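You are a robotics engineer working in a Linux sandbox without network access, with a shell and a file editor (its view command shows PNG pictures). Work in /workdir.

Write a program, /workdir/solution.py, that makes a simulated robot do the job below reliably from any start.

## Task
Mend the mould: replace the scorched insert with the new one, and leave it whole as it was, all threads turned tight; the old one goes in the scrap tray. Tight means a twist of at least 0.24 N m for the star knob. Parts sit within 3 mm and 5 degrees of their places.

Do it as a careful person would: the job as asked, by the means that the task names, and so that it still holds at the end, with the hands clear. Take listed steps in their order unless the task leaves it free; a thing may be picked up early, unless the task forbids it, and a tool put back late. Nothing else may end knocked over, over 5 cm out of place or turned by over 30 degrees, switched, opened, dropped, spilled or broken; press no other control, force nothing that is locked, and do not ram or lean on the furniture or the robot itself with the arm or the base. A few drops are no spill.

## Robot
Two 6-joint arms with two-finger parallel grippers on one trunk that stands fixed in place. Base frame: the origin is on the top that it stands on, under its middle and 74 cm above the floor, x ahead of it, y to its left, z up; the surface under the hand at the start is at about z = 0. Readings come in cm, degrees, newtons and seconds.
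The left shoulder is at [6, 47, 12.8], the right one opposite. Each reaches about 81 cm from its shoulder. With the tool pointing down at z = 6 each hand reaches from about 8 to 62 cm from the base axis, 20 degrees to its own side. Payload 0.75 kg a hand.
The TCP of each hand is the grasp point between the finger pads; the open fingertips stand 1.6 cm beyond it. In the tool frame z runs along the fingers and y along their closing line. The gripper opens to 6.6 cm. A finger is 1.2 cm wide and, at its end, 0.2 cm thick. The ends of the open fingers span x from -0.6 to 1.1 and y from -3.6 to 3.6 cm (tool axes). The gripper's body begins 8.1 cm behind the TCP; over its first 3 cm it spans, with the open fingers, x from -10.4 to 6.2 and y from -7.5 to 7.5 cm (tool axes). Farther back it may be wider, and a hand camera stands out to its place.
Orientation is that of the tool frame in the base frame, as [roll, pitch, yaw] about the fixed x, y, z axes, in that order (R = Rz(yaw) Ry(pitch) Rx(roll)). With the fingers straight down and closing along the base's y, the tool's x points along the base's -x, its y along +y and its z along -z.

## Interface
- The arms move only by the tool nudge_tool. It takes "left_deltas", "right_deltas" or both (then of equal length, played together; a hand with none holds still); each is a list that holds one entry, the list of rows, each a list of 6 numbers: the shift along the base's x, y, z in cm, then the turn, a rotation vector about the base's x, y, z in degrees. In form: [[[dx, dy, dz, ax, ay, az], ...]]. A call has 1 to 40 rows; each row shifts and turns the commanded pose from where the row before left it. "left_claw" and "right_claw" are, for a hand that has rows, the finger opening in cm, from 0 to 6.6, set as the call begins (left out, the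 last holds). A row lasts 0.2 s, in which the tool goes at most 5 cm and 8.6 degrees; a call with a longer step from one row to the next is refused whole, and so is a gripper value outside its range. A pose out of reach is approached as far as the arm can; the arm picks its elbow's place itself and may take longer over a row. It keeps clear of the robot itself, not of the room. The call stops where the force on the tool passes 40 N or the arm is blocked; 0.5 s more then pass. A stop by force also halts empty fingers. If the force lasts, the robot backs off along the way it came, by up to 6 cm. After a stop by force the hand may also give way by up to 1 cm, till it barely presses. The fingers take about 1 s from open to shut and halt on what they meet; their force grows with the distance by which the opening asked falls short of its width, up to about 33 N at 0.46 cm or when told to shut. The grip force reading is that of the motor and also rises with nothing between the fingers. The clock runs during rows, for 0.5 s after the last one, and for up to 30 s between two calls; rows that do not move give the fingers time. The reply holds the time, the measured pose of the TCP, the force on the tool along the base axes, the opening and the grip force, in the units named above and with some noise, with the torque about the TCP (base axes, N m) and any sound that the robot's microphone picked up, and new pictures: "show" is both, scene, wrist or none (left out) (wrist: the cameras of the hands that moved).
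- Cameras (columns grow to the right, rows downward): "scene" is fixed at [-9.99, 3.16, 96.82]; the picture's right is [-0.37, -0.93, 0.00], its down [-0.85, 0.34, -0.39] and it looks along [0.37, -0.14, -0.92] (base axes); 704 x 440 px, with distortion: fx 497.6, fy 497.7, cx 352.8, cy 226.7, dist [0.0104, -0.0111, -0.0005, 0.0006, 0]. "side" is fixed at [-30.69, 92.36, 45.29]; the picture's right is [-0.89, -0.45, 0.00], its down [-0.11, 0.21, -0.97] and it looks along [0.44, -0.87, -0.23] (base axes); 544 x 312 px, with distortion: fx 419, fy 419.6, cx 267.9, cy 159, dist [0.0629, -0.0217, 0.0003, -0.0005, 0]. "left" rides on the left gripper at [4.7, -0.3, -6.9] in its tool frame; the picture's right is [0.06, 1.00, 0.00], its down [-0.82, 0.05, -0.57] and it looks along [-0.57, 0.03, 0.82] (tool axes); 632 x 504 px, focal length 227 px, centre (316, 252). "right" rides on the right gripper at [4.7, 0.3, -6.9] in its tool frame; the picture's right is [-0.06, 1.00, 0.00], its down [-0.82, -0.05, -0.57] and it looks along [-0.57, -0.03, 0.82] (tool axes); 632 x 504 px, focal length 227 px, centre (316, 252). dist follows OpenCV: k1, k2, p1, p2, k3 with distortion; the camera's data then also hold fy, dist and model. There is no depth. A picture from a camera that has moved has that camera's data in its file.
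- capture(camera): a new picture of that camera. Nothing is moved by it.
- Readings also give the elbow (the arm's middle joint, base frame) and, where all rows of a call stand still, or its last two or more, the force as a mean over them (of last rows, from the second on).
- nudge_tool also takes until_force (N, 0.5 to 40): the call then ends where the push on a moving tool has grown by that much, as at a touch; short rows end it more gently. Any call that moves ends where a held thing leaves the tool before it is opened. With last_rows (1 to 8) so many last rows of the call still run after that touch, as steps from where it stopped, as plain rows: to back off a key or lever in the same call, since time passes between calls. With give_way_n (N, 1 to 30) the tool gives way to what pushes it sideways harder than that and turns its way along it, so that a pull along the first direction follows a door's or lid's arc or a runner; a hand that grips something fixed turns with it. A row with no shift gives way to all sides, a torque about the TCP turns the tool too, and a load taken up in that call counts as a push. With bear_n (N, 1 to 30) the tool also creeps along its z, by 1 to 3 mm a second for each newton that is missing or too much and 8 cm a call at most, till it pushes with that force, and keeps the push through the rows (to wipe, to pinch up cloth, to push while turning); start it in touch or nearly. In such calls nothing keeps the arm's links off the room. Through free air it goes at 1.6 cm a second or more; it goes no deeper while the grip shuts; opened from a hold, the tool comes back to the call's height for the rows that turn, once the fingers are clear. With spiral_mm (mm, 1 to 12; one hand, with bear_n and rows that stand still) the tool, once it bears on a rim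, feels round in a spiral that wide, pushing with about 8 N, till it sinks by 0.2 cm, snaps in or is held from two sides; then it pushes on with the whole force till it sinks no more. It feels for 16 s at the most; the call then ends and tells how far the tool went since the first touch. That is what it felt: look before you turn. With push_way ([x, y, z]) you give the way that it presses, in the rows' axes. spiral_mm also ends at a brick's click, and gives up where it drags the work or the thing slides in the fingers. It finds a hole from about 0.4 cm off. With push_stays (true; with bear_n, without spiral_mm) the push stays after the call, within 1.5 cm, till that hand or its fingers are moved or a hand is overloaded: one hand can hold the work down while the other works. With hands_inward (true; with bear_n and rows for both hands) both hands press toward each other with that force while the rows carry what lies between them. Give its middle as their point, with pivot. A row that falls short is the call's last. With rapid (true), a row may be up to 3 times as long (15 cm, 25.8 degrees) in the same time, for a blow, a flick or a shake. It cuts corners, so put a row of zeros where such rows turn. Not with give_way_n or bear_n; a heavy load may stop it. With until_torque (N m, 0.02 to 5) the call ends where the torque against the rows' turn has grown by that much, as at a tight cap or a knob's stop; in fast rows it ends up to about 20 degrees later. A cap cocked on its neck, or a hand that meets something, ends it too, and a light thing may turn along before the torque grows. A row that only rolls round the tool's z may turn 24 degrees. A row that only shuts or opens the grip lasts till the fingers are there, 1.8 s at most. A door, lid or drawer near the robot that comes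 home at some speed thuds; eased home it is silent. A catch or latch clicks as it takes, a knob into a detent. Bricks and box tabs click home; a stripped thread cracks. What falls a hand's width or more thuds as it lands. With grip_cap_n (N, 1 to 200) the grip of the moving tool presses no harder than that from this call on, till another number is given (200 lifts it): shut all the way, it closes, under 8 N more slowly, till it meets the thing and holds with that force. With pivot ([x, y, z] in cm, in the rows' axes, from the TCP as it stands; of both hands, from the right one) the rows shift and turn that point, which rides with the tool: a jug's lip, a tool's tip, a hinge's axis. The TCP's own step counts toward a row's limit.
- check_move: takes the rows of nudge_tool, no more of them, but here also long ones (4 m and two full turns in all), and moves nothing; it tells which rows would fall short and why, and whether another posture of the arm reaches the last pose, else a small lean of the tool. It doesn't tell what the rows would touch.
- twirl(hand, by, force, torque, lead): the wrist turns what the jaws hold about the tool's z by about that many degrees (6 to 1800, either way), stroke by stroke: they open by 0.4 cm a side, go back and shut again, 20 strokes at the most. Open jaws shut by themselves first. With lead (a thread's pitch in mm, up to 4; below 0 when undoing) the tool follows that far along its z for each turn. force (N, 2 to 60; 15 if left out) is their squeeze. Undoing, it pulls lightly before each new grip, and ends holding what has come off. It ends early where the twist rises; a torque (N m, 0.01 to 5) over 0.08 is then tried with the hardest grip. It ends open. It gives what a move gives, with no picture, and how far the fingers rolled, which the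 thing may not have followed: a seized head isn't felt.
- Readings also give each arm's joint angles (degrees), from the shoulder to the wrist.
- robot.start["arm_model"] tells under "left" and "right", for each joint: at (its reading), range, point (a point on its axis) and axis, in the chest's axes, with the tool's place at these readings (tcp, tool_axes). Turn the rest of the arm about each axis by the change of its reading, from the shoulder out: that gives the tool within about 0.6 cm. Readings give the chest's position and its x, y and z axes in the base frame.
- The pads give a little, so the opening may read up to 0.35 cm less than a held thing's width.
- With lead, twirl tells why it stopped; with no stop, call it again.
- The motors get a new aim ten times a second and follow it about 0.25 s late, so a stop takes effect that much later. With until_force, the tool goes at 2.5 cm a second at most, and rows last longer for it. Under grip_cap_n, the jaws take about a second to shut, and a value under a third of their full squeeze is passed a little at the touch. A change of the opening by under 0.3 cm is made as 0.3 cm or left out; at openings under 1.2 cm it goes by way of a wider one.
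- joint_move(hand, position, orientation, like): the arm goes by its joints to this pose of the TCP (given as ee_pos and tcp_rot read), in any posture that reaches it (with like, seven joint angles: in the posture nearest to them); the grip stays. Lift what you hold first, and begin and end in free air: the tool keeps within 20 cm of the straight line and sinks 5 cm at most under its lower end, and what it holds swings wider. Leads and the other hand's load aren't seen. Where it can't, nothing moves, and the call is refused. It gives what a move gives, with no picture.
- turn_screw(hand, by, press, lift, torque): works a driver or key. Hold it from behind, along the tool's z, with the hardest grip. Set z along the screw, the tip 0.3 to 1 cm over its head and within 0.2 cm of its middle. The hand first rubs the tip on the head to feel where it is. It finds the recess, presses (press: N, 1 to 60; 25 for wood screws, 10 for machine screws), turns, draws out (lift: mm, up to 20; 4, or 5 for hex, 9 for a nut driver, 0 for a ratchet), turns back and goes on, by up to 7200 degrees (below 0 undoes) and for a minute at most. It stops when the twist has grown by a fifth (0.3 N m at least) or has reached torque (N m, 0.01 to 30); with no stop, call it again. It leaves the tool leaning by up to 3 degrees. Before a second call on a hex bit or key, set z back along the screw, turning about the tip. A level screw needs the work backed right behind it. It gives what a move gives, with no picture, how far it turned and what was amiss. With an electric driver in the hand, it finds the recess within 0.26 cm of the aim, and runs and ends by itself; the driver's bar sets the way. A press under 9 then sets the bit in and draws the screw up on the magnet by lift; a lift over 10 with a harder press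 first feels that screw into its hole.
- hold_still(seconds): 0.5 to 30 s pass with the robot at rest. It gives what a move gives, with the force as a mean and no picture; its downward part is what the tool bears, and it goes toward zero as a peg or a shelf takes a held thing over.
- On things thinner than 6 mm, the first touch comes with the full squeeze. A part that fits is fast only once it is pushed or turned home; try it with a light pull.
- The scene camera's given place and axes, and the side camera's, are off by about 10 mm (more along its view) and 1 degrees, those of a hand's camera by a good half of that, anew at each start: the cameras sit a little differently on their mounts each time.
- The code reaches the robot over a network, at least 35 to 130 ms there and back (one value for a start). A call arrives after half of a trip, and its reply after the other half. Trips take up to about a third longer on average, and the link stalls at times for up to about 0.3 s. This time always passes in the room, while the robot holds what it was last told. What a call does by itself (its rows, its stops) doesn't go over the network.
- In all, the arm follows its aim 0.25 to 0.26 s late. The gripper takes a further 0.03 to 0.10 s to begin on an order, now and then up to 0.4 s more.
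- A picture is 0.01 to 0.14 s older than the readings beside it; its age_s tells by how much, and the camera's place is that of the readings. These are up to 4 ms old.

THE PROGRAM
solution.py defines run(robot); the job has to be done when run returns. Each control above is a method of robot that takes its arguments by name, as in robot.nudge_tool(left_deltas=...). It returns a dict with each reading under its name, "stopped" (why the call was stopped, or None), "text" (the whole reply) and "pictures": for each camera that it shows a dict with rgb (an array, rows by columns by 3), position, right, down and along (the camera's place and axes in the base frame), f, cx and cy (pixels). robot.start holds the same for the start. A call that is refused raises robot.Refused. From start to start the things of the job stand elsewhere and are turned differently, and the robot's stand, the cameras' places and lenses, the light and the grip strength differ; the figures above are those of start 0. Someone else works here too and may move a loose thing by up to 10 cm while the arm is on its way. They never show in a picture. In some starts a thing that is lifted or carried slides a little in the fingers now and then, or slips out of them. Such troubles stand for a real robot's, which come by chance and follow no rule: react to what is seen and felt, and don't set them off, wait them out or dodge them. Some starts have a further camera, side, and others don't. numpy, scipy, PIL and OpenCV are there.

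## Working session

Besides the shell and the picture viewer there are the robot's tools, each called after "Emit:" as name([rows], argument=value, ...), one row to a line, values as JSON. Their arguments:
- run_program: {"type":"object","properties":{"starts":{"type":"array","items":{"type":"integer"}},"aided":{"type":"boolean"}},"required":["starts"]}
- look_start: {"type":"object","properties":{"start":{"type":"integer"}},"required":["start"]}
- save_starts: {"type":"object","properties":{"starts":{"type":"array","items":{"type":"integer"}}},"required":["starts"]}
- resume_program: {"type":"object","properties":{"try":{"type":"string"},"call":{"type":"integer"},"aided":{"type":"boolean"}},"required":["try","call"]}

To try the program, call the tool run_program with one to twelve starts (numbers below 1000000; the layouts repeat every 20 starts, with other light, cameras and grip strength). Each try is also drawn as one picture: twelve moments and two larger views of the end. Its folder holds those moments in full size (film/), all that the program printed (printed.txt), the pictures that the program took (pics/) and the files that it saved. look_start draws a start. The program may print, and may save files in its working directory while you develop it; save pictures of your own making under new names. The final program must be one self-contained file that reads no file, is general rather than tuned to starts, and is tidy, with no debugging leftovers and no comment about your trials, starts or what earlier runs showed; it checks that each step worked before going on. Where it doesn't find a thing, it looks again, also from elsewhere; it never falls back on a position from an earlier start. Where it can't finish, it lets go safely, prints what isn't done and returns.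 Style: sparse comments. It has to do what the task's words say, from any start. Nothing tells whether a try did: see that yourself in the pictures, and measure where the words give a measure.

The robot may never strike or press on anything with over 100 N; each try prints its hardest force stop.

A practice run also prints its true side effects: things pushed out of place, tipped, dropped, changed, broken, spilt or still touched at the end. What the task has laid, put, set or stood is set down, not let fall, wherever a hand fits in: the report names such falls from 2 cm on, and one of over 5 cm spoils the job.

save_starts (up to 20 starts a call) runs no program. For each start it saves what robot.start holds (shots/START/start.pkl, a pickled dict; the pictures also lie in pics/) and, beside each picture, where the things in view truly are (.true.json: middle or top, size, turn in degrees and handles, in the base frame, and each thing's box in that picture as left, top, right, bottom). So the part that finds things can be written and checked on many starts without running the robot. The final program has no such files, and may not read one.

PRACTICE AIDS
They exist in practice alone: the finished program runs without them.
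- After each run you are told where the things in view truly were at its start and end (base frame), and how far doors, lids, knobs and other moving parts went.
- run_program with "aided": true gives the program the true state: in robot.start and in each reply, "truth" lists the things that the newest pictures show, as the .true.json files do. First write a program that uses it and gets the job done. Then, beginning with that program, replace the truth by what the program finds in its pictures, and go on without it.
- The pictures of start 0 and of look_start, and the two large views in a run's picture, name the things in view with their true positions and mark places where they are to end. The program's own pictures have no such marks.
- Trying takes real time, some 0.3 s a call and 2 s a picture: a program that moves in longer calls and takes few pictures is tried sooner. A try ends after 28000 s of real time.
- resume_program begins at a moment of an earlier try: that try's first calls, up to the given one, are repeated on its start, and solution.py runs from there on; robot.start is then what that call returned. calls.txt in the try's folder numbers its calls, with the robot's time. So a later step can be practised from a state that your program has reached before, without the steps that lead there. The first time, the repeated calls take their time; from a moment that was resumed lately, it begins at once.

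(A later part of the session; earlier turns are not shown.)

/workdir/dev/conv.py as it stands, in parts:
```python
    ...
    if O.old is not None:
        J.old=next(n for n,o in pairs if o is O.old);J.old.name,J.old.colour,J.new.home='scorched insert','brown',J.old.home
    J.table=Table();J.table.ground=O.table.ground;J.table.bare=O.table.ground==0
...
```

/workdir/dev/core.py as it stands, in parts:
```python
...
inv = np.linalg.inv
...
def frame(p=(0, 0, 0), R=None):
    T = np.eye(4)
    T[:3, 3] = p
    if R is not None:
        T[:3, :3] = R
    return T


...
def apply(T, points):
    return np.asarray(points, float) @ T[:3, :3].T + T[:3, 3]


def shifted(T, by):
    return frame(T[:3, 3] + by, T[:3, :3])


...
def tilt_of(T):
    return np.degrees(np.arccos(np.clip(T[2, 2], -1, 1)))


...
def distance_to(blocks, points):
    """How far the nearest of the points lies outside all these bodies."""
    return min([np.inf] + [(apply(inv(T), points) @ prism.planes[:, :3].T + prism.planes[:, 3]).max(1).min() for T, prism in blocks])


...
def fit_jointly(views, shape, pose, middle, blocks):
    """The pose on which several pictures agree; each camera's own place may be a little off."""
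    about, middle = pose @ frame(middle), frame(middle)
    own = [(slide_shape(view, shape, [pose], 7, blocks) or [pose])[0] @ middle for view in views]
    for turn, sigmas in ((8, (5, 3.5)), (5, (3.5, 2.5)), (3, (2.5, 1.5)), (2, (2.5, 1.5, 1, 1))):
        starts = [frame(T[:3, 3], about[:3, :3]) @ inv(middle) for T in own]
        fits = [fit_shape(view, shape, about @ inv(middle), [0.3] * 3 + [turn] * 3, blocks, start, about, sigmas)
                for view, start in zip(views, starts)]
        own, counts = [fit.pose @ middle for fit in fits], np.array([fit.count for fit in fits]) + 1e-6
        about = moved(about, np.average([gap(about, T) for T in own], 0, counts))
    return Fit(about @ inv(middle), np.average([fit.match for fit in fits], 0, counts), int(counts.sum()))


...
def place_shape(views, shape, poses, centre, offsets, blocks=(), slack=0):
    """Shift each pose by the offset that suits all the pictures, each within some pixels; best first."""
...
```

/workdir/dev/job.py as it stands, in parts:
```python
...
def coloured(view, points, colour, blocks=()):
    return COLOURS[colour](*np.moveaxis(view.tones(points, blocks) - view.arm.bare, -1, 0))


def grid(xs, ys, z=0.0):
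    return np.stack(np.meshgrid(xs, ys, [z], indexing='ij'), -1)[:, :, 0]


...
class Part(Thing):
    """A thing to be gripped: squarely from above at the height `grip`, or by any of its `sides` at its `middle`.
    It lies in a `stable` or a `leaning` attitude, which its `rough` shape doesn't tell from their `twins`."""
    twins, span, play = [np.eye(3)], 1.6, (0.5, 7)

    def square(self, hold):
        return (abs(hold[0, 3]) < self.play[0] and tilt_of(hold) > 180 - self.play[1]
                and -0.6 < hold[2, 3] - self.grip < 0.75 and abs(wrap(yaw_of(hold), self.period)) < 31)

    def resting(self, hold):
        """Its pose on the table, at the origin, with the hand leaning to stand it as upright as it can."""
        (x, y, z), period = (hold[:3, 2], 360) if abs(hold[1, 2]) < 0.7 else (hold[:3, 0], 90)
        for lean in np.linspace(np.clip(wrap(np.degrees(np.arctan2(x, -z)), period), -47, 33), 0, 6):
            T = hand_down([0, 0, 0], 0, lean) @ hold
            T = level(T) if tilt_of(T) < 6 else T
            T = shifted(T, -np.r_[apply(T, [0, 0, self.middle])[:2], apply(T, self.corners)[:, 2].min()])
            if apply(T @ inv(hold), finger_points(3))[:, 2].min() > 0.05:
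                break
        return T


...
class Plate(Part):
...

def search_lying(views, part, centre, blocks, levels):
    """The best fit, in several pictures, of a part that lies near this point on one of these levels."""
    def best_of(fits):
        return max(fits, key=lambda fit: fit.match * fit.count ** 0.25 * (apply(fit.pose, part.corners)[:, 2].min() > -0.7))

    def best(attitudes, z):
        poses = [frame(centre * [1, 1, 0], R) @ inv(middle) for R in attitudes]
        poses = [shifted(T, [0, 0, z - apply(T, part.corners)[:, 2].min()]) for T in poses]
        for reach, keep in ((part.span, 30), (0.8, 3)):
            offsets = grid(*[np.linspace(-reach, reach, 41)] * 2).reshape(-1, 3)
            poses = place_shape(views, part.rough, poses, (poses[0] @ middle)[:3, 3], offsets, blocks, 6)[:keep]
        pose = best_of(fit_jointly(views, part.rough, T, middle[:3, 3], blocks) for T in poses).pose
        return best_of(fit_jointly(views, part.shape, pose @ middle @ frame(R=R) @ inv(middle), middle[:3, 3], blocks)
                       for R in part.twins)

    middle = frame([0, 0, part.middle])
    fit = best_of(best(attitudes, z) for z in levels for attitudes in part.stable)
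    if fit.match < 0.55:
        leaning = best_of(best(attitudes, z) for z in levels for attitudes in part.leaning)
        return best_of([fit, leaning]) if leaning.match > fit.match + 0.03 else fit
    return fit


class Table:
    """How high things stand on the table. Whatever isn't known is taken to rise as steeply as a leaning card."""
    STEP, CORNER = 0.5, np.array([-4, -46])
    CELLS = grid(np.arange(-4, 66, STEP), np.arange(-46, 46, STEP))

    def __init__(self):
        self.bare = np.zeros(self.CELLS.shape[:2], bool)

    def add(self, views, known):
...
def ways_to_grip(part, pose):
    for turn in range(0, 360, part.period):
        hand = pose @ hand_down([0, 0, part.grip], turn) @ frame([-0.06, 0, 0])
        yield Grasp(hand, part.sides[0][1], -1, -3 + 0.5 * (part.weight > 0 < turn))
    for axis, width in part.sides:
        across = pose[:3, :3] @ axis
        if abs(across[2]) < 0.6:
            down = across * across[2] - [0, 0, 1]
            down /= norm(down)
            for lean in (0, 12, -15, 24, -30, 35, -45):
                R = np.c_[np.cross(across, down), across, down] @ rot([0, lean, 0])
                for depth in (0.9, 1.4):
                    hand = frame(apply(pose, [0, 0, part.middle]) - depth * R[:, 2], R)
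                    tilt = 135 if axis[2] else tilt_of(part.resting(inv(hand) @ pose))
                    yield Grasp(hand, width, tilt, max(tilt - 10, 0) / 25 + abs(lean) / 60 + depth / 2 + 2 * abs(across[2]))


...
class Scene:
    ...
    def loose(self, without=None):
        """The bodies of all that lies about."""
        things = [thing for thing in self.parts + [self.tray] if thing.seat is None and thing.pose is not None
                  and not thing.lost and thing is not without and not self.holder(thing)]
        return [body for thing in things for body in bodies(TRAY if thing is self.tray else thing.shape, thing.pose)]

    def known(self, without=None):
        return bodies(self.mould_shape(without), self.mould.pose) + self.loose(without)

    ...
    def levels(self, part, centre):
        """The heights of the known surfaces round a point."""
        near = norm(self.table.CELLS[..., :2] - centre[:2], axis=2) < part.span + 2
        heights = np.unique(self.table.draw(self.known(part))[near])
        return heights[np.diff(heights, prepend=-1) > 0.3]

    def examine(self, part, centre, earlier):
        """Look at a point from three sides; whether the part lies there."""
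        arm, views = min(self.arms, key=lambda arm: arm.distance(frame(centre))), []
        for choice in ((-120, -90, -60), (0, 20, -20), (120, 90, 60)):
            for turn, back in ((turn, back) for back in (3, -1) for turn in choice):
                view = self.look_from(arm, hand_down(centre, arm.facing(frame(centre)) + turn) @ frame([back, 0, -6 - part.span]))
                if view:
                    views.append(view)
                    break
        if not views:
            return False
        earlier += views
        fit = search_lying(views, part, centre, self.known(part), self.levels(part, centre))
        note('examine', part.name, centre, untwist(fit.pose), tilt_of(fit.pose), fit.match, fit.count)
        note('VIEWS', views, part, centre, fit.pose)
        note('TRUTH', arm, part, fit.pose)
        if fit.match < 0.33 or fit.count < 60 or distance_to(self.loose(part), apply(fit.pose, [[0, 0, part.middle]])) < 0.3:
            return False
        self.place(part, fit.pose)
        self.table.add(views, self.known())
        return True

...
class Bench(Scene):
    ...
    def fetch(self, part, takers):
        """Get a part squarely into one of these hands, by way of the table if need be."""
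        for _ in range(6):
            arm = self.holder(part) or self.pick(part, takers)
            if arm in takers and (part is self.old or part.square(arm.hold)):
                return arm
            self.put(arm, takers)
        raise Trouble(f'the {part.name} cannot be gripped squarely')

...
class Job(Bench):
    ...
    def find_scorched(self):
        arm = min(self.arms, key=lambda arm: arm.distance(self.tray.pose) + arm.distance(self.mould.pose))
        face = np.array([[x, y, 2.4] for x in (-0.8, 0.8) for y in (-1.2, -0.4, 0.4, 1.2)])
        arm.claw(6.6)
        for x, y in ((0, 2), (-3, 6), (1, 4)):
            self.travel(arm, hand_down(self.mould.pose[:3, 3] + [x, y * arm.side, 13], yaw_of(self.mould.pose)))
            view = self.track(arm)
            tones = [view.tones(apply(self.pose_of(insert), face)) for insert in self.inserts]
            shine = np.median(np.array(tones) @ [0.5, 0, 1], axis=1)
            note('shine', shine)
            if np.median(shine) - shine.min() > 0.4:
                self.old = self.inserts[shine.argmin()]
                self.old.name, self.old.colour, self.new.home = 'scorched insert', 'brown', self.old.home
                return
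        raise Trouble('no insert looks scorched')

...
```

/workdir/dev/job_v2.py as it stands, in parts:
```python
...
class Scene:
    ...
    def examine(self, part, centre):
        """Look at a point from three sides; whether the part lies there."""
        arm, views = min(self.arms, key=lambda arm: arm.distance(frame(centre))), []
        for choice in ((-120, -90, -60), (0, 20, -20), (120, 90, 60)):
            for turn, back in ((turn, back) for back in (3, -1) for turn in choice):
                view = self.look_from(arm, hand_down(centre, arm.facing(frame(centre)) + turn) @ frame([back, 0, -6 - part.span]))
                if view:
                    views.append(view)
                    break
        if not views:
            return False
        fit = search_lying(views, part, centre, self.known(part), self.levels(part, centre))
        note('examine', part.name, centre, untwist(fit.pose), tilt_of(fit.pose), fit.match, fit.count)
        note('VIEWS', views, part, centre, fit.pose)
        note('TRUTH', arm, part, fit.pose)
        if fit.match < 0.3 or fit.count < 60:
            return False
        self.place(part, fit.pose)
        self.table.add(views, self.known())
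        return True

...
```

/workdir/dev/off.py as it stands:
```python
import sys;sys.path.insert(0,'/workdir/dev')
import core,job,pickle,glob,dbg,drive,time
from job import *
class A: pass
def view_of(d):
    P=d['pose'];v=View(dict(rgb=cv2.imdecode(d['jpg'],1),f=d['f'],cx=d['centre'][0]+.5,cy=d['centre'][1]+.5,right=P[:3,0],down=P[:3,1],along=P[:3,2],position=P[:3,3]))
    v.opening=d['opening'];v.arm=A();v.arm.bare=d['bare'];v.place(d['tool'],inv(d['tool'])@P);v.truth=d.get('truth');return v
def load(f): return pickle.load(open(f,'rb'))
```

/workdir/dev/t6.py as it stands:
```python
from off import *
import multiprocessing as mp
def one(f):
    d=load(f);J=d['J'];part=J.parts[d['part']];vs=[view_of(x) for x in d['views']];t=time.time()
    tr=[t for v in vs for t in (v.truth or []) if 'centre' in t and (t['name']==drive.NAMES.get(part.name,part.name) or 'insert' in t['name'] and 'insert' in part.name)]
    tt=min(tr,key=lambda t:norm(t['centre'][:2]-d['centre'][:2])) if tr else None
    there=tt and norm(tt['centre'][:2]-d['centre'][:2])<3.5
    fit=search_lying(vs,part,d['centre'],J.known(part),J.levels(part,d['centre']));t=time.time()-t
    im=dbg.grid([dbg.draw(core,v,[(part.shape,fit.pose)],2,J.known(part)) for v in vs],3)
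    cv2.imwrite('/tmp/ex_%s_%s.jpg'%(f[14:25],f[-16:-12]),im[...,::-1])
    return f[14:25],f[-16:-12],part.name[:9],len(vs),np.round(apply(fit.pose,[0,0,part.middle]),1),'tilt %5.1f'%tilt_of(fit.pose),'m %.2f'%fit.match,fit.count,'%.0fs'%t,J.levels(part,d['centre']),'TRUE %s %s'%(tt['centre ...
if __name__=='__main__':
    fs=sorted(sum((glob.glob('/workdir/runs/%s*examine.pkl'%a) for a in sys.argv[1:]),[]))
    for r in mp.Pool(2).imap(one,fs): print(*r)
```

View /workdir/m1.png

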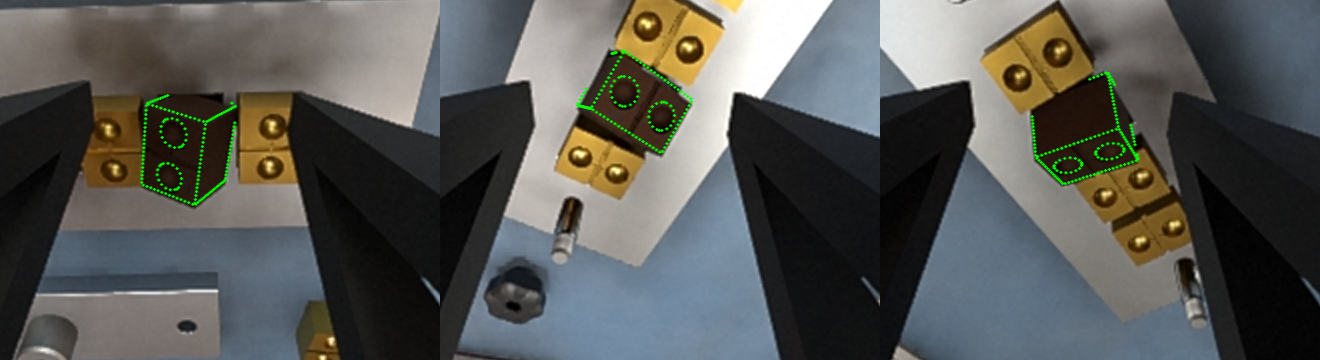

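```bash
cd /workdir/dev; cat > t9.py <<'E'
from off import *
d=load(glob.glob('/workdir/runs/027*/v/*examine.pkl')[0]);J=d['J'];part=J.parts[d['part']];views=[view_of(x) for x in d['views']];blocks=J.known(part);centre=d['centre']
middle=frame([0,0,1.2])
for slack,zs in ((6,[0]),(3,(-.8,-.4,0,.4))):
  for z in (2.6,3.8):
    for attitudes in part.leaning:
        poses = [frame(centre * [1, 1, 0], R) @ inv(middle) for R in attitudes]
        poses = [shifted(T, [0, 0, z - apply(T, part.corners)[:, 2].min()]) for T in poses]
        for reach, keep in ((part.span, 30), (0.8, 8)):
            offsets = np.vstack([grid(*[np.linspace(-reach, reach, 31)] * 2,zz).reshape(-1, 3) for zz in zs])
            poses = place_shape(views, part.rough, poses, (poses[0] @ middle)[:3, 3], offsets, blocks, slack)[:keep]
        fs=[fit_jointly(views, part.rough, T, middle[:3, 3], blocks) for T in poses]
        print(slack,z,['%.2f/%d/%.0f'%(f.match,f.count,tilt_of(f.pose)) for f in fs])
E
python3 t9.py
```

```text
6 2.6 ['0.40/398/43', '0.33/353/63', '0.36/391/44', '0.34/381/67', '0.41/393/45', '0.35/376/47', '0.51/315/27', '0.31/358/64']
6 2.6 ['0.36/444/60', '0.30/366/44', '0.31/417/76', '0.31/390/49', '0.31/392/48', '0.32/390/76', '0.31/441/61', '0.28/435/59']
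6 2.6 ['0.35/386/82', '0.31/377/83', '0.35/360/71', '0.34/379/86', '0.30/320/71', '0.34/393/77', '0.35/388/82', '0.35/397/78']
6 3.8 ['0.34/349/8', '0.43/406/44', '0.37/386/65', '0.28/399/70', '0.33/327/6', '0.35/326/7', '0.34/386/69', '0.29/384/23']
6 3.8 ['0.34/450/65', '0.31/382/78', '0.29/414/62', '0.27/450/62', '0.32/450/64', '0.28/450/61', '0.29/389/44', '0.28/414/57']
6 3.8 ['0.36/377/77', '0.35/434/84', '0.34/380/72', '0.27/411/85', '0.34/357/83', '0.35/414/96', '0.34/394/89', '0.34/394/89']
3 2.6 ['0.33/409/65', '0.33/375/46', '0.33/400/71', '0.39/399/43', '0.46/353/28', '0.35/288/40', '0.27/382/47', '0.34/291/3']
3 2.6 ['0.36/444/60', '0.27/440/59', '0.30/436/60', '0.30/450/56', '0.30/450/68', '0.30/391/46', '0.29/448/60', '0.34/405/46']
3 2.6 ['0.35/332/75', '0.31/299/70', '0.29/317/71', '0.29/309/71', '0.38/325/79', '0.25/340/70', '0.35/340/78', '0.29/319/76']
3 3.8 ['0.35/374/41', '0.50/347/28', '0.34/299/1', '0.34/342/62', '0.38/383/48', '0.33/411/64', '0.36/361/43', '0.37/343/25']
3 3.8 ['0.36/447/60', '0.29/426/59', '0.30/415/73', '0.33/382/79', '0.30/437/60', '0.29/433/59', '0.30/389/48', '0.30/356/49']
3 3.8 ['0.27/285/78', '0.31/360/62', '0.39/390/90', '0.39/391/90', '0.23/332/90', '0.28/304/90', '0.25/349/91', '0.38/390/90']
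```

```bash
cd /workdir/dev; python3 - <<'E'
j=open('job.py').read()
def rep(a,b,n=1):
    global j
    assert j.count(a)>=1,a
    j=j.replace(a,b)
old=j[j.index('    def best(attitudes, z):'):j.index('class Table')]
rep(old,'''    def best(attitudes, z, tries):
        poses = [frame(centre * [1, 1, 0], R) @ inv(middle) for R in attitudes]
        poses = [shifted(T, [0, 0, z - apply(T, part.corners)[:, 2].min()]) for T in poses]
        for reach, keep in ((part.span, 30), (0.8, tries)):
            offsets = np.vstack([grid(*[np.linspace(-reach, reach, 31)] * 2, dz).reshape(-1, 3) for dz in (-0.8, -0.4, 0, 0.4)])
            poses = place_shape(views, part.rough, poses, (poses[0] @ middle)[:3, 3], offsets, blocks, 4)[:keep]
        pose = best_of(fit_jointly(views, part.rough, T, middle[:3, 3], blocks) for T in poses).pose
        return best_of(fit_jointly(views, part.shape, pose @ middle @ frame(R=R) @ inv(middle), middle[:3, 3], blocks)
                       for R in part.twins)

    middle = frame([0, 0, part.middle])
    fit = best_of(best(attitudes, z, 3) for z in levels for attitudes in part.stable)
    if fit.match < 0.55:
        leaning = best_of(best(attitudes, z, 8) for z in levels for attitudes in part.leaning)
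        return best_of([fit, leaning]) if leaning.match > fit.match + 0.02 else fit
    return fit


''')
rep("if fit.match < 0.33 or fit.count < 60","if fit.match < 0.3 or fit.count < 60")
rep("twins, span, play = [np.eye(3)], 1.6, (0.5, 7)","twins, span, play, spoilt = [np.eye(3)], 1.6, (0.5, 7), False")
rep("tilt = 135 if axis[2] else tilt_of","tilt = 0 if part.spoilt else 135 if axis[2] else tilt_of")
rep("self.old.name, self.old.colour, self.new.home = 'scorched insert', 'brown', self.old.home","self.old.name, self.old.colour, self.old.spoilt = 'scorched insert', 'brown', True\n                self.new.home = self.old.home")
rep("(part is self.old or part.square(arm.hold))","(part.spoilt or part.square(arm.hold))")
open('job.py','w').write(j)
E
sed -i "s/'scorched insert','brown',J.old.home/'scorched insert','brown',J.old.home;J.old.spoilt=True/" conv.py; python3 conv.py; time python3 t6.py '027*/v/0' '025*/v/0' '026*/v/0' '024*/v/0' | cut -c1-150
```

```text
/workdir/runs/020_start68/rc3_186.pkl ['top plate']
/workdir/runs/020_start63/rc3_171.pkl ['top plate']
/workdir/runs/020_start61/rc3_180.pkl ['top plate']
/workdir/runs/020_start70/rc5_208.pkl ['scorched insert']
024_start10 0132 star knob 3 [22.7  4.2  6.8] tilt   0.4 m 0.61 269 12s [0.   2.6  5.25 6.05] TRUE [22.6, 4.0, 6.4] 0
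024_start10 0163 star knob 3 [23.  19.5  1.8] tilt  88.4 m 0.47 362 14s [0.] TRUE [23.4, 19.2, 1.5] 90
024_start10 0198 star knob 3 [23.4 18.4  1.7] tilt   0.8 m 0.58 285 4s [0.] TRUE [23.3, 18.1, 1.2] 0
024_start10 0239 new inser 3 [  8.7 -16.9   1.5] tilt  90.5 m 0.57 450 3s [0.] TRUE [8.9, -17.0, 1.5] 90
024_start10 0278 new inser 3 [ 10.3 -17.    1.3] tilt   0.3 m 0.63 492 3s [0.] TRUE [10.5, -17.1, 1.2] 0
024_start10 0133 star knob 3 [21.6 12.4  1.7] tilt  88.6 m 0.47 359 15s [0.] TRUE [22.0, 11.6, 1.5] 90
024_start10 0180 star knob 3 [15.7 20.8  1.8] tilt   1.0 m 0.57 297 4s [0.] TRUE [15.8, 20.2, 1.2] 0
024_start10 0238 new inser 3 [ 14.5 -21.4   1.1] tilt  88.5 m 0.53 456 14s [0.] TRUE [14.3, -21.9, 1.1] 90
024_start94 0139 star knob 3 [ 23.5 -24.3   1.8] tilt  77.9 m 0.26 202 40s [0.  0.4 2.8] --
024_start94 0145 star knob 3 [22.5  0.5  4.3] tilt  58.2 m 0.26 253 55s [2.6  5.25 6.05 7.33] --
024_start95 0131 new inser 3 [19.7 20.   1.4] tilt  89.1 m 0.56 522 3s [0.] TRUE [19.9, 19.5, 1.5] 90
024_start95 0166 new inser 3 [14.1 11.4  1.3] tilt   0.7 m 0.61 522 3s [0.] TRUE [14.3, 11.1, 1.2] 0
024_start95 0207 star knob 3 [21.  20.2  1.8] tilt  55.4 m 0.48 342 15s [0.] TRUE [21.4, 19.9, 1.4] 59
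024_start95 0244 star knob 3 [21.7 21.   1.7] tilt   0.6 m 0.56 281 4s [0.] TRUE [21.9, 20.6, 1.2] 0
024_start96 0143 star knob 3 [26.8 24.1  1.7] tilt  88.4 m 0.50 361 15s [0.] TRUE [26.8, 23.6, 1.5] 90
024_start96 0176 star knob 3 [27.6 23.6  1.6] tilt   0.6 m 0.61 293 4s [0.] TRUE [27.6, 23.5, 1.2] 0
024_start96 0214 new inser 3 [17.3  5.3  1.1] tilt  89.5 m 0.58 402 6s [0.  2.6] TRUE [17.4, 5.2, 1.1] 90
024_start96 0247 new inser 3 [18.1  5.9  1.2] tilt  89.1 m 0.59 430 8s [0.  0.4 2.6] TRUE [18.2, 5.8, 1.1] 90
024_start96 0281 new inser 3 [18.3  7.3  1.1] tilt  88.7 m 0.57 454 6s [0.  2.6] TRUE [18.4, 7.2, 1.1] 90
024_start96 0316 new inser 3 [14.3 10.7  1.2] tilt   0.9 m 0.61 522 3s [0.] TRUE [14.4, 10.7, 1.2] 0
024_start97 0136 star knob 3 [19.4 -1.1  6.7] tilt   1.2 m 0.61 297 12s [0.   2.6  5.25 6.05] TRUE [19.3, -1.1, 6.4] 0
024_start97 0203 new inser 3 [ 26.9 -22.3   1.4] tilt  89.4 m 0.56 506 3s [0.] TRUE [26.8, -22.3, 1.5] 90
024_start97 0236 new inser 3 [ 30.  -22.1   1.3] tilt   0.5 m 0.64 492 3s [0.] TRUE [29.9, -22.0, 1.2] 0
024_start98 0140 new inser 3 [16.3 17.3  1.1] tilt  89.7 m 0.57 492 3s [0.] TRUE [16.4, 17.4, 1.1] 90
024_start98 0171 new inser 3 [15.7 16.5  1.4] tilt   0.7 m 0.62 492 3s [0.] TRUE [15.8, 16.6, 1.2] 0
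024_start98 0207 star knob 3 [33.3  9.3  6.8] tilt   0.9 m 0.59 288 14s [0.   2.6  5.25 6.05] TRUE [33.3, 9.5, 6.4] 0
024_start99 0152 new inser 3 [ 16.1 -23.1   1.2] tilt  89.1 m 0.56 452 3s [0.] TRUE [15.8, -23.4, 1.1] 90
024_start99 0191 new inser 3 [ 20.8 -28.1   1.4] tilt   0.4 m 0.58 528 3s [0.] TRUE [20.5, -28.5, 1.2] 0
024_start99 0234 star knob 3 [19.6 19.5  1.8] tilt  58.0 m 0.53 328 15s [0.] TRUE [18.8, 18.9, 1.4] 59
024_start99 0263 star knob 3 [14.3  7.5  1.7] tilt   1.2 m 0.62 284 4s [0.] TRUE [13.8, 7.0, 1.2] 0
025_start63 0184 top plate 3 [16.4  4.   6.6] tilt   0.9 m 0.35 740 133s [0.   2.6  3.8  4.9  6.05] TRUE [16.0, 4.1, 5.6] 0
026_start68 0200 top plate 3 [18.1 -0.9  2.9] tilt   1.0 m 0.52 843 27s [0.] TRUE [18.1, -0.8, 1.8] 0
027_start70 0222 scorched  3 [25.9  0.   2.7] tilt  90.9 m 0.57 196 6s [2.6 3.8] TRUE [26.1, 2.7, 3.8] 29
real	4m40.698s
user	7m41.915s
sys	0m1.756s
```

Emit:
resume_program(try="020_start70", call=208, aided=true)

```text
start 70: the program ran to its end; ended at 628 s after 117 calls; force stops 0; side effects: none; picture: runs/028_start70/film.png
truly, at the start (base frame, cm): insert middle [12.7, -4.1, 1.2], turned 80.0 degrees; mould top plate middle [26.0, 4.0, 5.6], turned -90.0 degrees; star knob middle [26.0, 11.4, 6.3], turned -90.0 degrees; star knob middle [26.0, -3.4, 6.3], turned -90.0 degrees; scrap tray top [26.4, -24.4, 0.4], turned -166.0 degrees; mould bolster middle [26.0, 4.0, 3.1], turned -90.0 degrees; scrap tray middle [26.4, -24.4, 1.4], turned -166.0 degrees; leaflet middle [55.2, -5.1, 13.3], turned -86.0 degrees; stock jar middle [61.8, -39.0, 5.5], turned 130.0 degrees
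truly, at the end (base frame, cm): insert middle [26.0, 8.2, 2.6], turned -90.0 degrees; insert middle [26.0, 5.5, 2.6], turned -90.0 degrees; insert middle [12.7, -4.1, 1.2], turned 80.0 degrees; insert middle [26.1, -0.1, 2.6], turned -90.0 degrees; mould top plate middle [13.6, 11.0, 1.8], turned -89.0 degrees; star knob middle [25.9, 19.9, 1.2], turned -89.0 degrees; star knob middle [25.9, -11.7, 1.2], turned -149.0 degrees; scorched insert middle [26.8, -25.4, 1.6], turned -76.0 degrees; scrap tray top [26.4, -24.4, 0.4], turned -166.0 degrees; scrap tray middle [26.4, -24.4, 1.4], turned -166.0 degrees; mould bolster middle [26.0, 4.0, 3.1], turned -90.0 degrees; leaflet middle [55.2, -5.1, 13.3], turned -86.0 degrees; stock jar middle [61.8, -39.0, 5.5], turned 130.0 degrees; stock jar middle [63.0, -49.0, 5.5], turned 90.0 degrees
```

```bash
cd /workdir/dev; python3 - <<'E'
j=open('job.py').read()
def rep(a,b,n=1):
    global j
    assert j.count(a)>=1,a
    j=j.replace(a,b)
old=j[j.index('def search_lying'):j.index('class Table')]
rep(old,'''def search_lying(views, part, centre, blocks, levels):
    """The best fit, in several pictures, of a part that lies near this point on one of these levels."""
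    def judged(shape, pose):
        fit = fit_jointly(views, shape, pose, middle, blocks)
        inside = apply(fit.pose, 0.7 * part.corners + 0.3 * middle[:3, 3])
        share = np.mean([coloured(view, inside, part.colour) for view in views])
        free = distance_to(blocks, (fit.pose @ middle)[None, :3, 3] + [0, 0, 0.8]) > 0.2
        fit.match *= min(1, 0.6 + share) * free * (apply(fit.pose, part.corners)[:, 2].min() > -0.7)
        return fit

    def best_of(fits):
        return max(fits, key=lambda fit: fit.match * fit.count ** 0.25)

    def best(attitudes, z, tries):
        poses = [frame(centre * [1, 1, 0], R) @ inv(middle) for R in attitudes]
        poses = [shifted(T, [0, 0, z - apply(T, part.corners)[:, 2].min()]) for T in poses]
        for reach, keep in ((part.span, 30), (0.8, tries)):
            offsets = np.vstack([grid(*[np.linspace(-reach, reach, 31)] * 2, dz).reshape(-1, 3) for dz in (-0.8, -0.4, 0, 0.4)])
            poses = place_shape(views, part.rough, poses, (poses[0] @ middle)[:3, 3], offsets, blocks, 4)[:keep]
        pose = best_of(judged(part.rough, T) for T in poses).pose
        return best_of(judged(part.shape, pose @ middle @ frame(R=R) @ inv(middle)) for R in part.twins)

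    middle = frame([0, 0, part.middle])
    fit = best_of(best(attitudes, z, 3) for z in levels for attitudes in part.stable)
    if fit.match < 0.55:
        leaning = best_of(best(attitudes, z, 8) for z in levels for attitudes in part.leaning)
        return best_of([fit, leaning]) if leaning.match > fit.match + 0.02 else fit
    return fit


''')
rep(" or distance_to(self.loose(part), apply(fit.pose, [[0, 0, part.middle]])) < 0.3:",":")
open('job.py','w').write(j)
j=open('core.py').read()
rep("    about, middle = pose @ frame(middle), frame(middle)\n","    about = pose @ middle\n")
open('core.py','w').write(j)
E
grep -v "feel\|glimpse\|settled\|travel" ../runs/028_start70/log.txt | cut -c1-200; time python3 t6.py '02[5-8]*/v/0' '023_start87/v/013' '023_start90/v/02' '023_start91/v/01' '024_start96/v/0' | cut -c1-150
```

```text
 215   398 patches scorched insert [ 26.    2.5   3.7  29.   12.    3.7  21.5 -28.    3.9] [1.36 0.37 0.4 ]
 222   420 examine scorched insert [26.   2.5  3.7] [ 27.11   0.07   2.82  72.24 -70.2  -70.37] 92.11 0.58 199
      true-fit [ 0.31 -0.27 -0.18] true [26.0, -0.2, 2.6] yaw -90.00 tilt 0 fit tilt 92.11 mould [26.   4.1] -0.00
 222   420 ===== 5 put it in the scrap tray real 29.62
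 222   420 grasp right scorched insert [25.91  0.03  4.18] -0.55 2.27 2.20 0 4.66
 226   435 sight right scorched insert [ 27.29   0.02   2.55  72.41 -70.39 -70.8 ] 0.50 61
      true-fit [ 0.12 -0.23  0.1 ] true [26.0, -0.2, 2.6] yaw -90.00 tilt 0 fit tilt 92.23 mould [26.   4.1] -0.00
 228   438 sight right scorched insert [ 27.41  -0.02   2.56  72.74 -70.36 -70.65] 0.42 56
      true-fit [ 0.01 -0.19  0.09] true [26.0, -0.2, 2.6] yaw -90.00 tilt 0 fit tilt 92.44 mould [26.   4.1] -0.00
 231   442 sight right scorched insert [ 27.54  -0.06   2.41  72.44 -71.65 -71.27] 0.44 61
      true-fit [-0.12 -0.17  0.25] true [26.0, -0.2, 2.6] yaw -90.00 tilt 0 fit tilt 92.88 mould [26.   4.1] -0.00
 234   445 trouble the scorched insert is out of reach
 243   456 patches scorched insert [26.   2.5  3.7] [1.33]
 250   477 examine scorched insert [26.   2.5  3.7] [ 27.2    0.05   2.92  74.96 -72.19 -68.01] 95.50 0.55 199
      true-fit [ 0.21 -0.14 -0.21] true [26.0, -0.2, 2.6] yaw -91.00 tilt 0 fit tilt 95.50 mould [26.  4.] -0.00
 250   477 grasp right scorched insert [25.87  0.05  4.2 ] 90.07 5.50 2.40 0 6.29
 254   493 sight right scorched insert [ 27.78  -0.28   2.81  73.46 -72.27 -70.59] 0.51 81
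      true-fit [-0.37  0.15 -0.12] true [26.0, -0.2, 2.6] yaw -91.00 tilt 0 fit tilt 94.02 mould [26.  4.] -0.00
 257   496 sight right scorched insert [ 27.92  -0.21   2.5   71.58 -72.34 -71.47] 0.45 74
      true-fit [-0.51  0.06  0.16] true [26.0, -0.2, 2.6] yaw -91.00 tilt 0 fit tilt 92.73 mould [26.  4.] -0.00
 260   500 sight right scorched insert [ 28.08  -0.09   2.2   71.38 -71.71 -71.02] 0.72 22
      true-fit [-0.66 -0.05  0.45] true [26.0, -0.2, 2.6] yaw -91.00 tilt 0 fit tilt 92.34 mould [26.  4.] -0.00
 263   504 trouble the scorched insert is out of reach
 272   516 patches scorched insert [26.   2.5  3.7] [1.34]
 279   537 examine scorched insert [26.   2.5  3.7] [  26.06    3.45    4.49  111.14 -112.85   32.74] 150.42 0.57 309
      true-fit [ 0.12  0.05 -0.25] true [26.0, 2.8, 3.2] yaw -90.00 tilt 35 fit tilt 150.42 mould [26.  4.] -0.00
 279   537 grasp right scorched insert [26.04  2.86  4.85] 90.03 3.44 3.00 0 4.50
 283   576 sight right scorched insert [ 26.36   3.57   3.88 110.99 109.22 -27.86] 0.53 70
      true-fit [-0.14 -0.07  0.37] true [26.0, 2.8, 3.2] yaw -90.00 tilt 35 fit tilt 150.29 mould [26.  4.] -0.00
 285   578 sight right scorched insert [ 26.45   3.55   3.99 110.56 108.7  -30.92] 0.56 74
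      true-fit [-0.21 -0.02  0.23] true [26.0, 2.8, 3.2] yaw -90.00 tilt 35 fit tilt 148.66 mould [26.  4.] -0.00
 289   583 sight right scorched insert [ 26.49   3.48   4.13 109.82 107.33 -33.95] 0.51 75
      true-fit [-0.22  0.09  0.07] true [26.0, 2.8, 3.2] yaw -90.00 tilt 35 fit tilt 146.38 mould [26.  4.] -0.00
 303   599 inspect right scorched insert [-0.64 -0.01  0.54] [-173.35    0.27   47.79] 0.52 85
      true-fit [-0.16 -0.03  0.09] true [26.1, 2.8, 4.9] yaw -90.00 tilt 35 fit tilt 145.06 mould [26.  4.] -0.00
 306   606 sight right scrap tray [ 26.64 -24.27   0.19   0.39   0.02  11.63] 0.65 81
      true-fit [-0.22 -0.01 -0.19] true [26.4, -24.4, 1.4] yaw -166.00 tilt 0 fit tilt 0.39 mould [26.  4.] -0.00
 307   608 inspect right scorched insert [-0.69 -0.01  0.54] [-172.19    0.18   51.86] 0.56 84
      true-fit [-0.16 -0.2   0.1 ] true [26.1, -24.5, 6.4] yaw -74.00 tilt 31 fit tilt 146.64 mould [26.  4.] -0.00
 309   610 sight right scrap tray [ 26.67 -24.22   0.     0.02  -0.08  11.52] 0.51 88
      true-fit [-0.25 -0.07 -0.  ] true [26.4, -24.4, 1.4] yaw -166.00 tilt 0 fit tilt 0.08 mould [26.  4.] -0.00
 317   620 lower scorched insert 0.33 0.40
 324   627 sight right scrap tray [ 26.54 -24.03   0.04   1.31   0.12  12.16] 0.67 130
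      true-fit [-0.12 -0.23 -0.04] true [26.4, -24.4, 1.4] yaw -166.00 tilt 0 fit tilt 1.31 mould [26.  4.] -0.00
 325   628 sight right scorched insert [ 26.84 -24.49   2.59  96.81 119.99 -25.76] 0.40 120
      true-fit [-0.16 -0.21  0.05] true [26.8, -25.4, 1.6] yaw -76.00 tilt 0 fit tilt 149.74 mould [26.  4.] -0.00
 325   628 DONE 220.80
023_start87 0131 star knob 3 [  8.1 -37.2   1. ] tilt  92.7 m 0.16 370 17s [0.] --
023_start87 0137 star knob 3 [15.5 -5.4  2.3] tilt  89.3 m 0.22 276 31s [0.  2.4] --
023_start90 0217 new inser 3 [24.1 -0.8  6.3] tilt   0.8 m 0.61 435 10s [0.   2.6  5.25 7.3 ] TRUE [23.8, -0.8, 6.4] 0
023_start91 0131 star knob 3 [28.6  7.4  6.8] tilt   0.2 m 0.61 300 14s [0.   2.6  5.25 7.33] TRUE [28.3, 7.6, 6.4] 0
023_start91 0168 star knob 3 [37.9 18.4  1.7] tilt  88.1 m 0.43 362 17s [0.] TRUE [37.3, 18.4, 1.5] 90
023_start91 0199 star knob 3 [38.3 18.   1.7] tilt   0.2 m 0.59 299 5s [0.] TRUE [38.0, 18.1, 1.2] 0
024_start96 0143 star knob 3 [26.8 24.1  1.7] tilt  88.4 m 0.50 361 16s [0.] TRUE [26.8, 23.6, 1.5] 90
024_start96 0176 star knob 3 [27.6 23.6  1.6] tilt   0.6 m 0.61 293 4s [0.] TRUE [27.6, 23.5, 1.2] 0
024_start96 0214 new inser 3 [17.3  5.3  1.1] tilt  89.5 m 0.58 402 6s [0.  2.6] TRUE [17.4, 5.2, 1.1] 90
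024_start96 0247 new inser 3 [18.1  5.9  1.2] tilt  89.1 m 0.59 430 9s [0.  0.4 2.6] TRUE [18.2, 5.8, 1.1] 90
024_start96 0281 new inser 3 [18.3  7.3  1.1] tilt  88.7 m 0.57 454 7s [0.  2.6] TRUE [18.4, 7.2, 1.1] 90
024_start96 0316 new inser 3 [14.3 10.7  1.2] tilt   0.9 m 0.61 522 3s [0.] TRUE [14.4, 10.7, 1.2] 0
025_start63 0184 top plate 3 [16.4  4.   6.6] tilt   0.9 m 0.35 740 147s [0.   2.6  3.8  4.9  6.05] TRUE [16.0, 4.1, 5.6] 0
026_start68 0200 top plate 3 [18.1 -0.9  2.9] tilt   1.0 m 0.52 843 32s [0.] TRUE [18.1, -0.8, 1.8] 0
027_start70 0222 scorched  3 [26.3  2.9  3.7] tilt 118.4 m 0.51 391 32s [2.6 3.8] TRUE [26.1, 2.7, 3.8] 29
028_start70 0222 scorched  3 [26.3  2.9  3.7] tilt 118.5 m 0.52 392 30s [2.6 3.8] TRUE [26.1, 2.7, 3.8] 29
028_start70 0250 scorched  3 [26.1  2.9  3.5] tilt 148.0 m 0.56 340 31s [2.6 3.8] TRUE [26.0, 2.8, 3.2] 34
028_start70 0279 scorched  3 [26.1  2.9  3.4] tilt 150.4 m 0.57 309 28s [2.6 3.8] TRUE [26.0, 2.8, 3.2] 35
real	3m48.022s
user	7m17.683s
sys	0m1.117s
```

```bash
cd /workdir; ls; ls dev; wc -l dev/core.py dev/job.py dev/drive.py; cat solution.py
```

```text
dev
m1.png
m2.png
pics
runs
shots
solution.py
start0
W.pkl
__pycache__
a1.py
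a2.py
b1.pkl
b1.py
b2.pkl
b2.py
b3.pkl
b3.py
conv.py
core.py
core_old.py
core_v1.py
core_v2.py
data.py
dbg.py
drive.py
exp.py
f0.py
f1.pkl
f1.py
fl0.pkl
job.py
job_v1.py
job_v2.py
kin.py
lay.py
lg.py
mess.py
mont.py
off.py
plot.py
rect.py
refine.py
rep.py
t1.py
t2.py
t3.py
t4.py
t5.py
t6.py
t7.py
t8.py
t9.py
vis0.py
  726 dev/core.py
 1143 dev/job.py
   68 dev/drive.py
 1937 total
import sys;sys.path.insert(0,'/workdir/dev')
from drive import drive
def run(robot): drive(robot,load='/workdir/runs/020_start70/rc5_208.pkl',stop=6)
```

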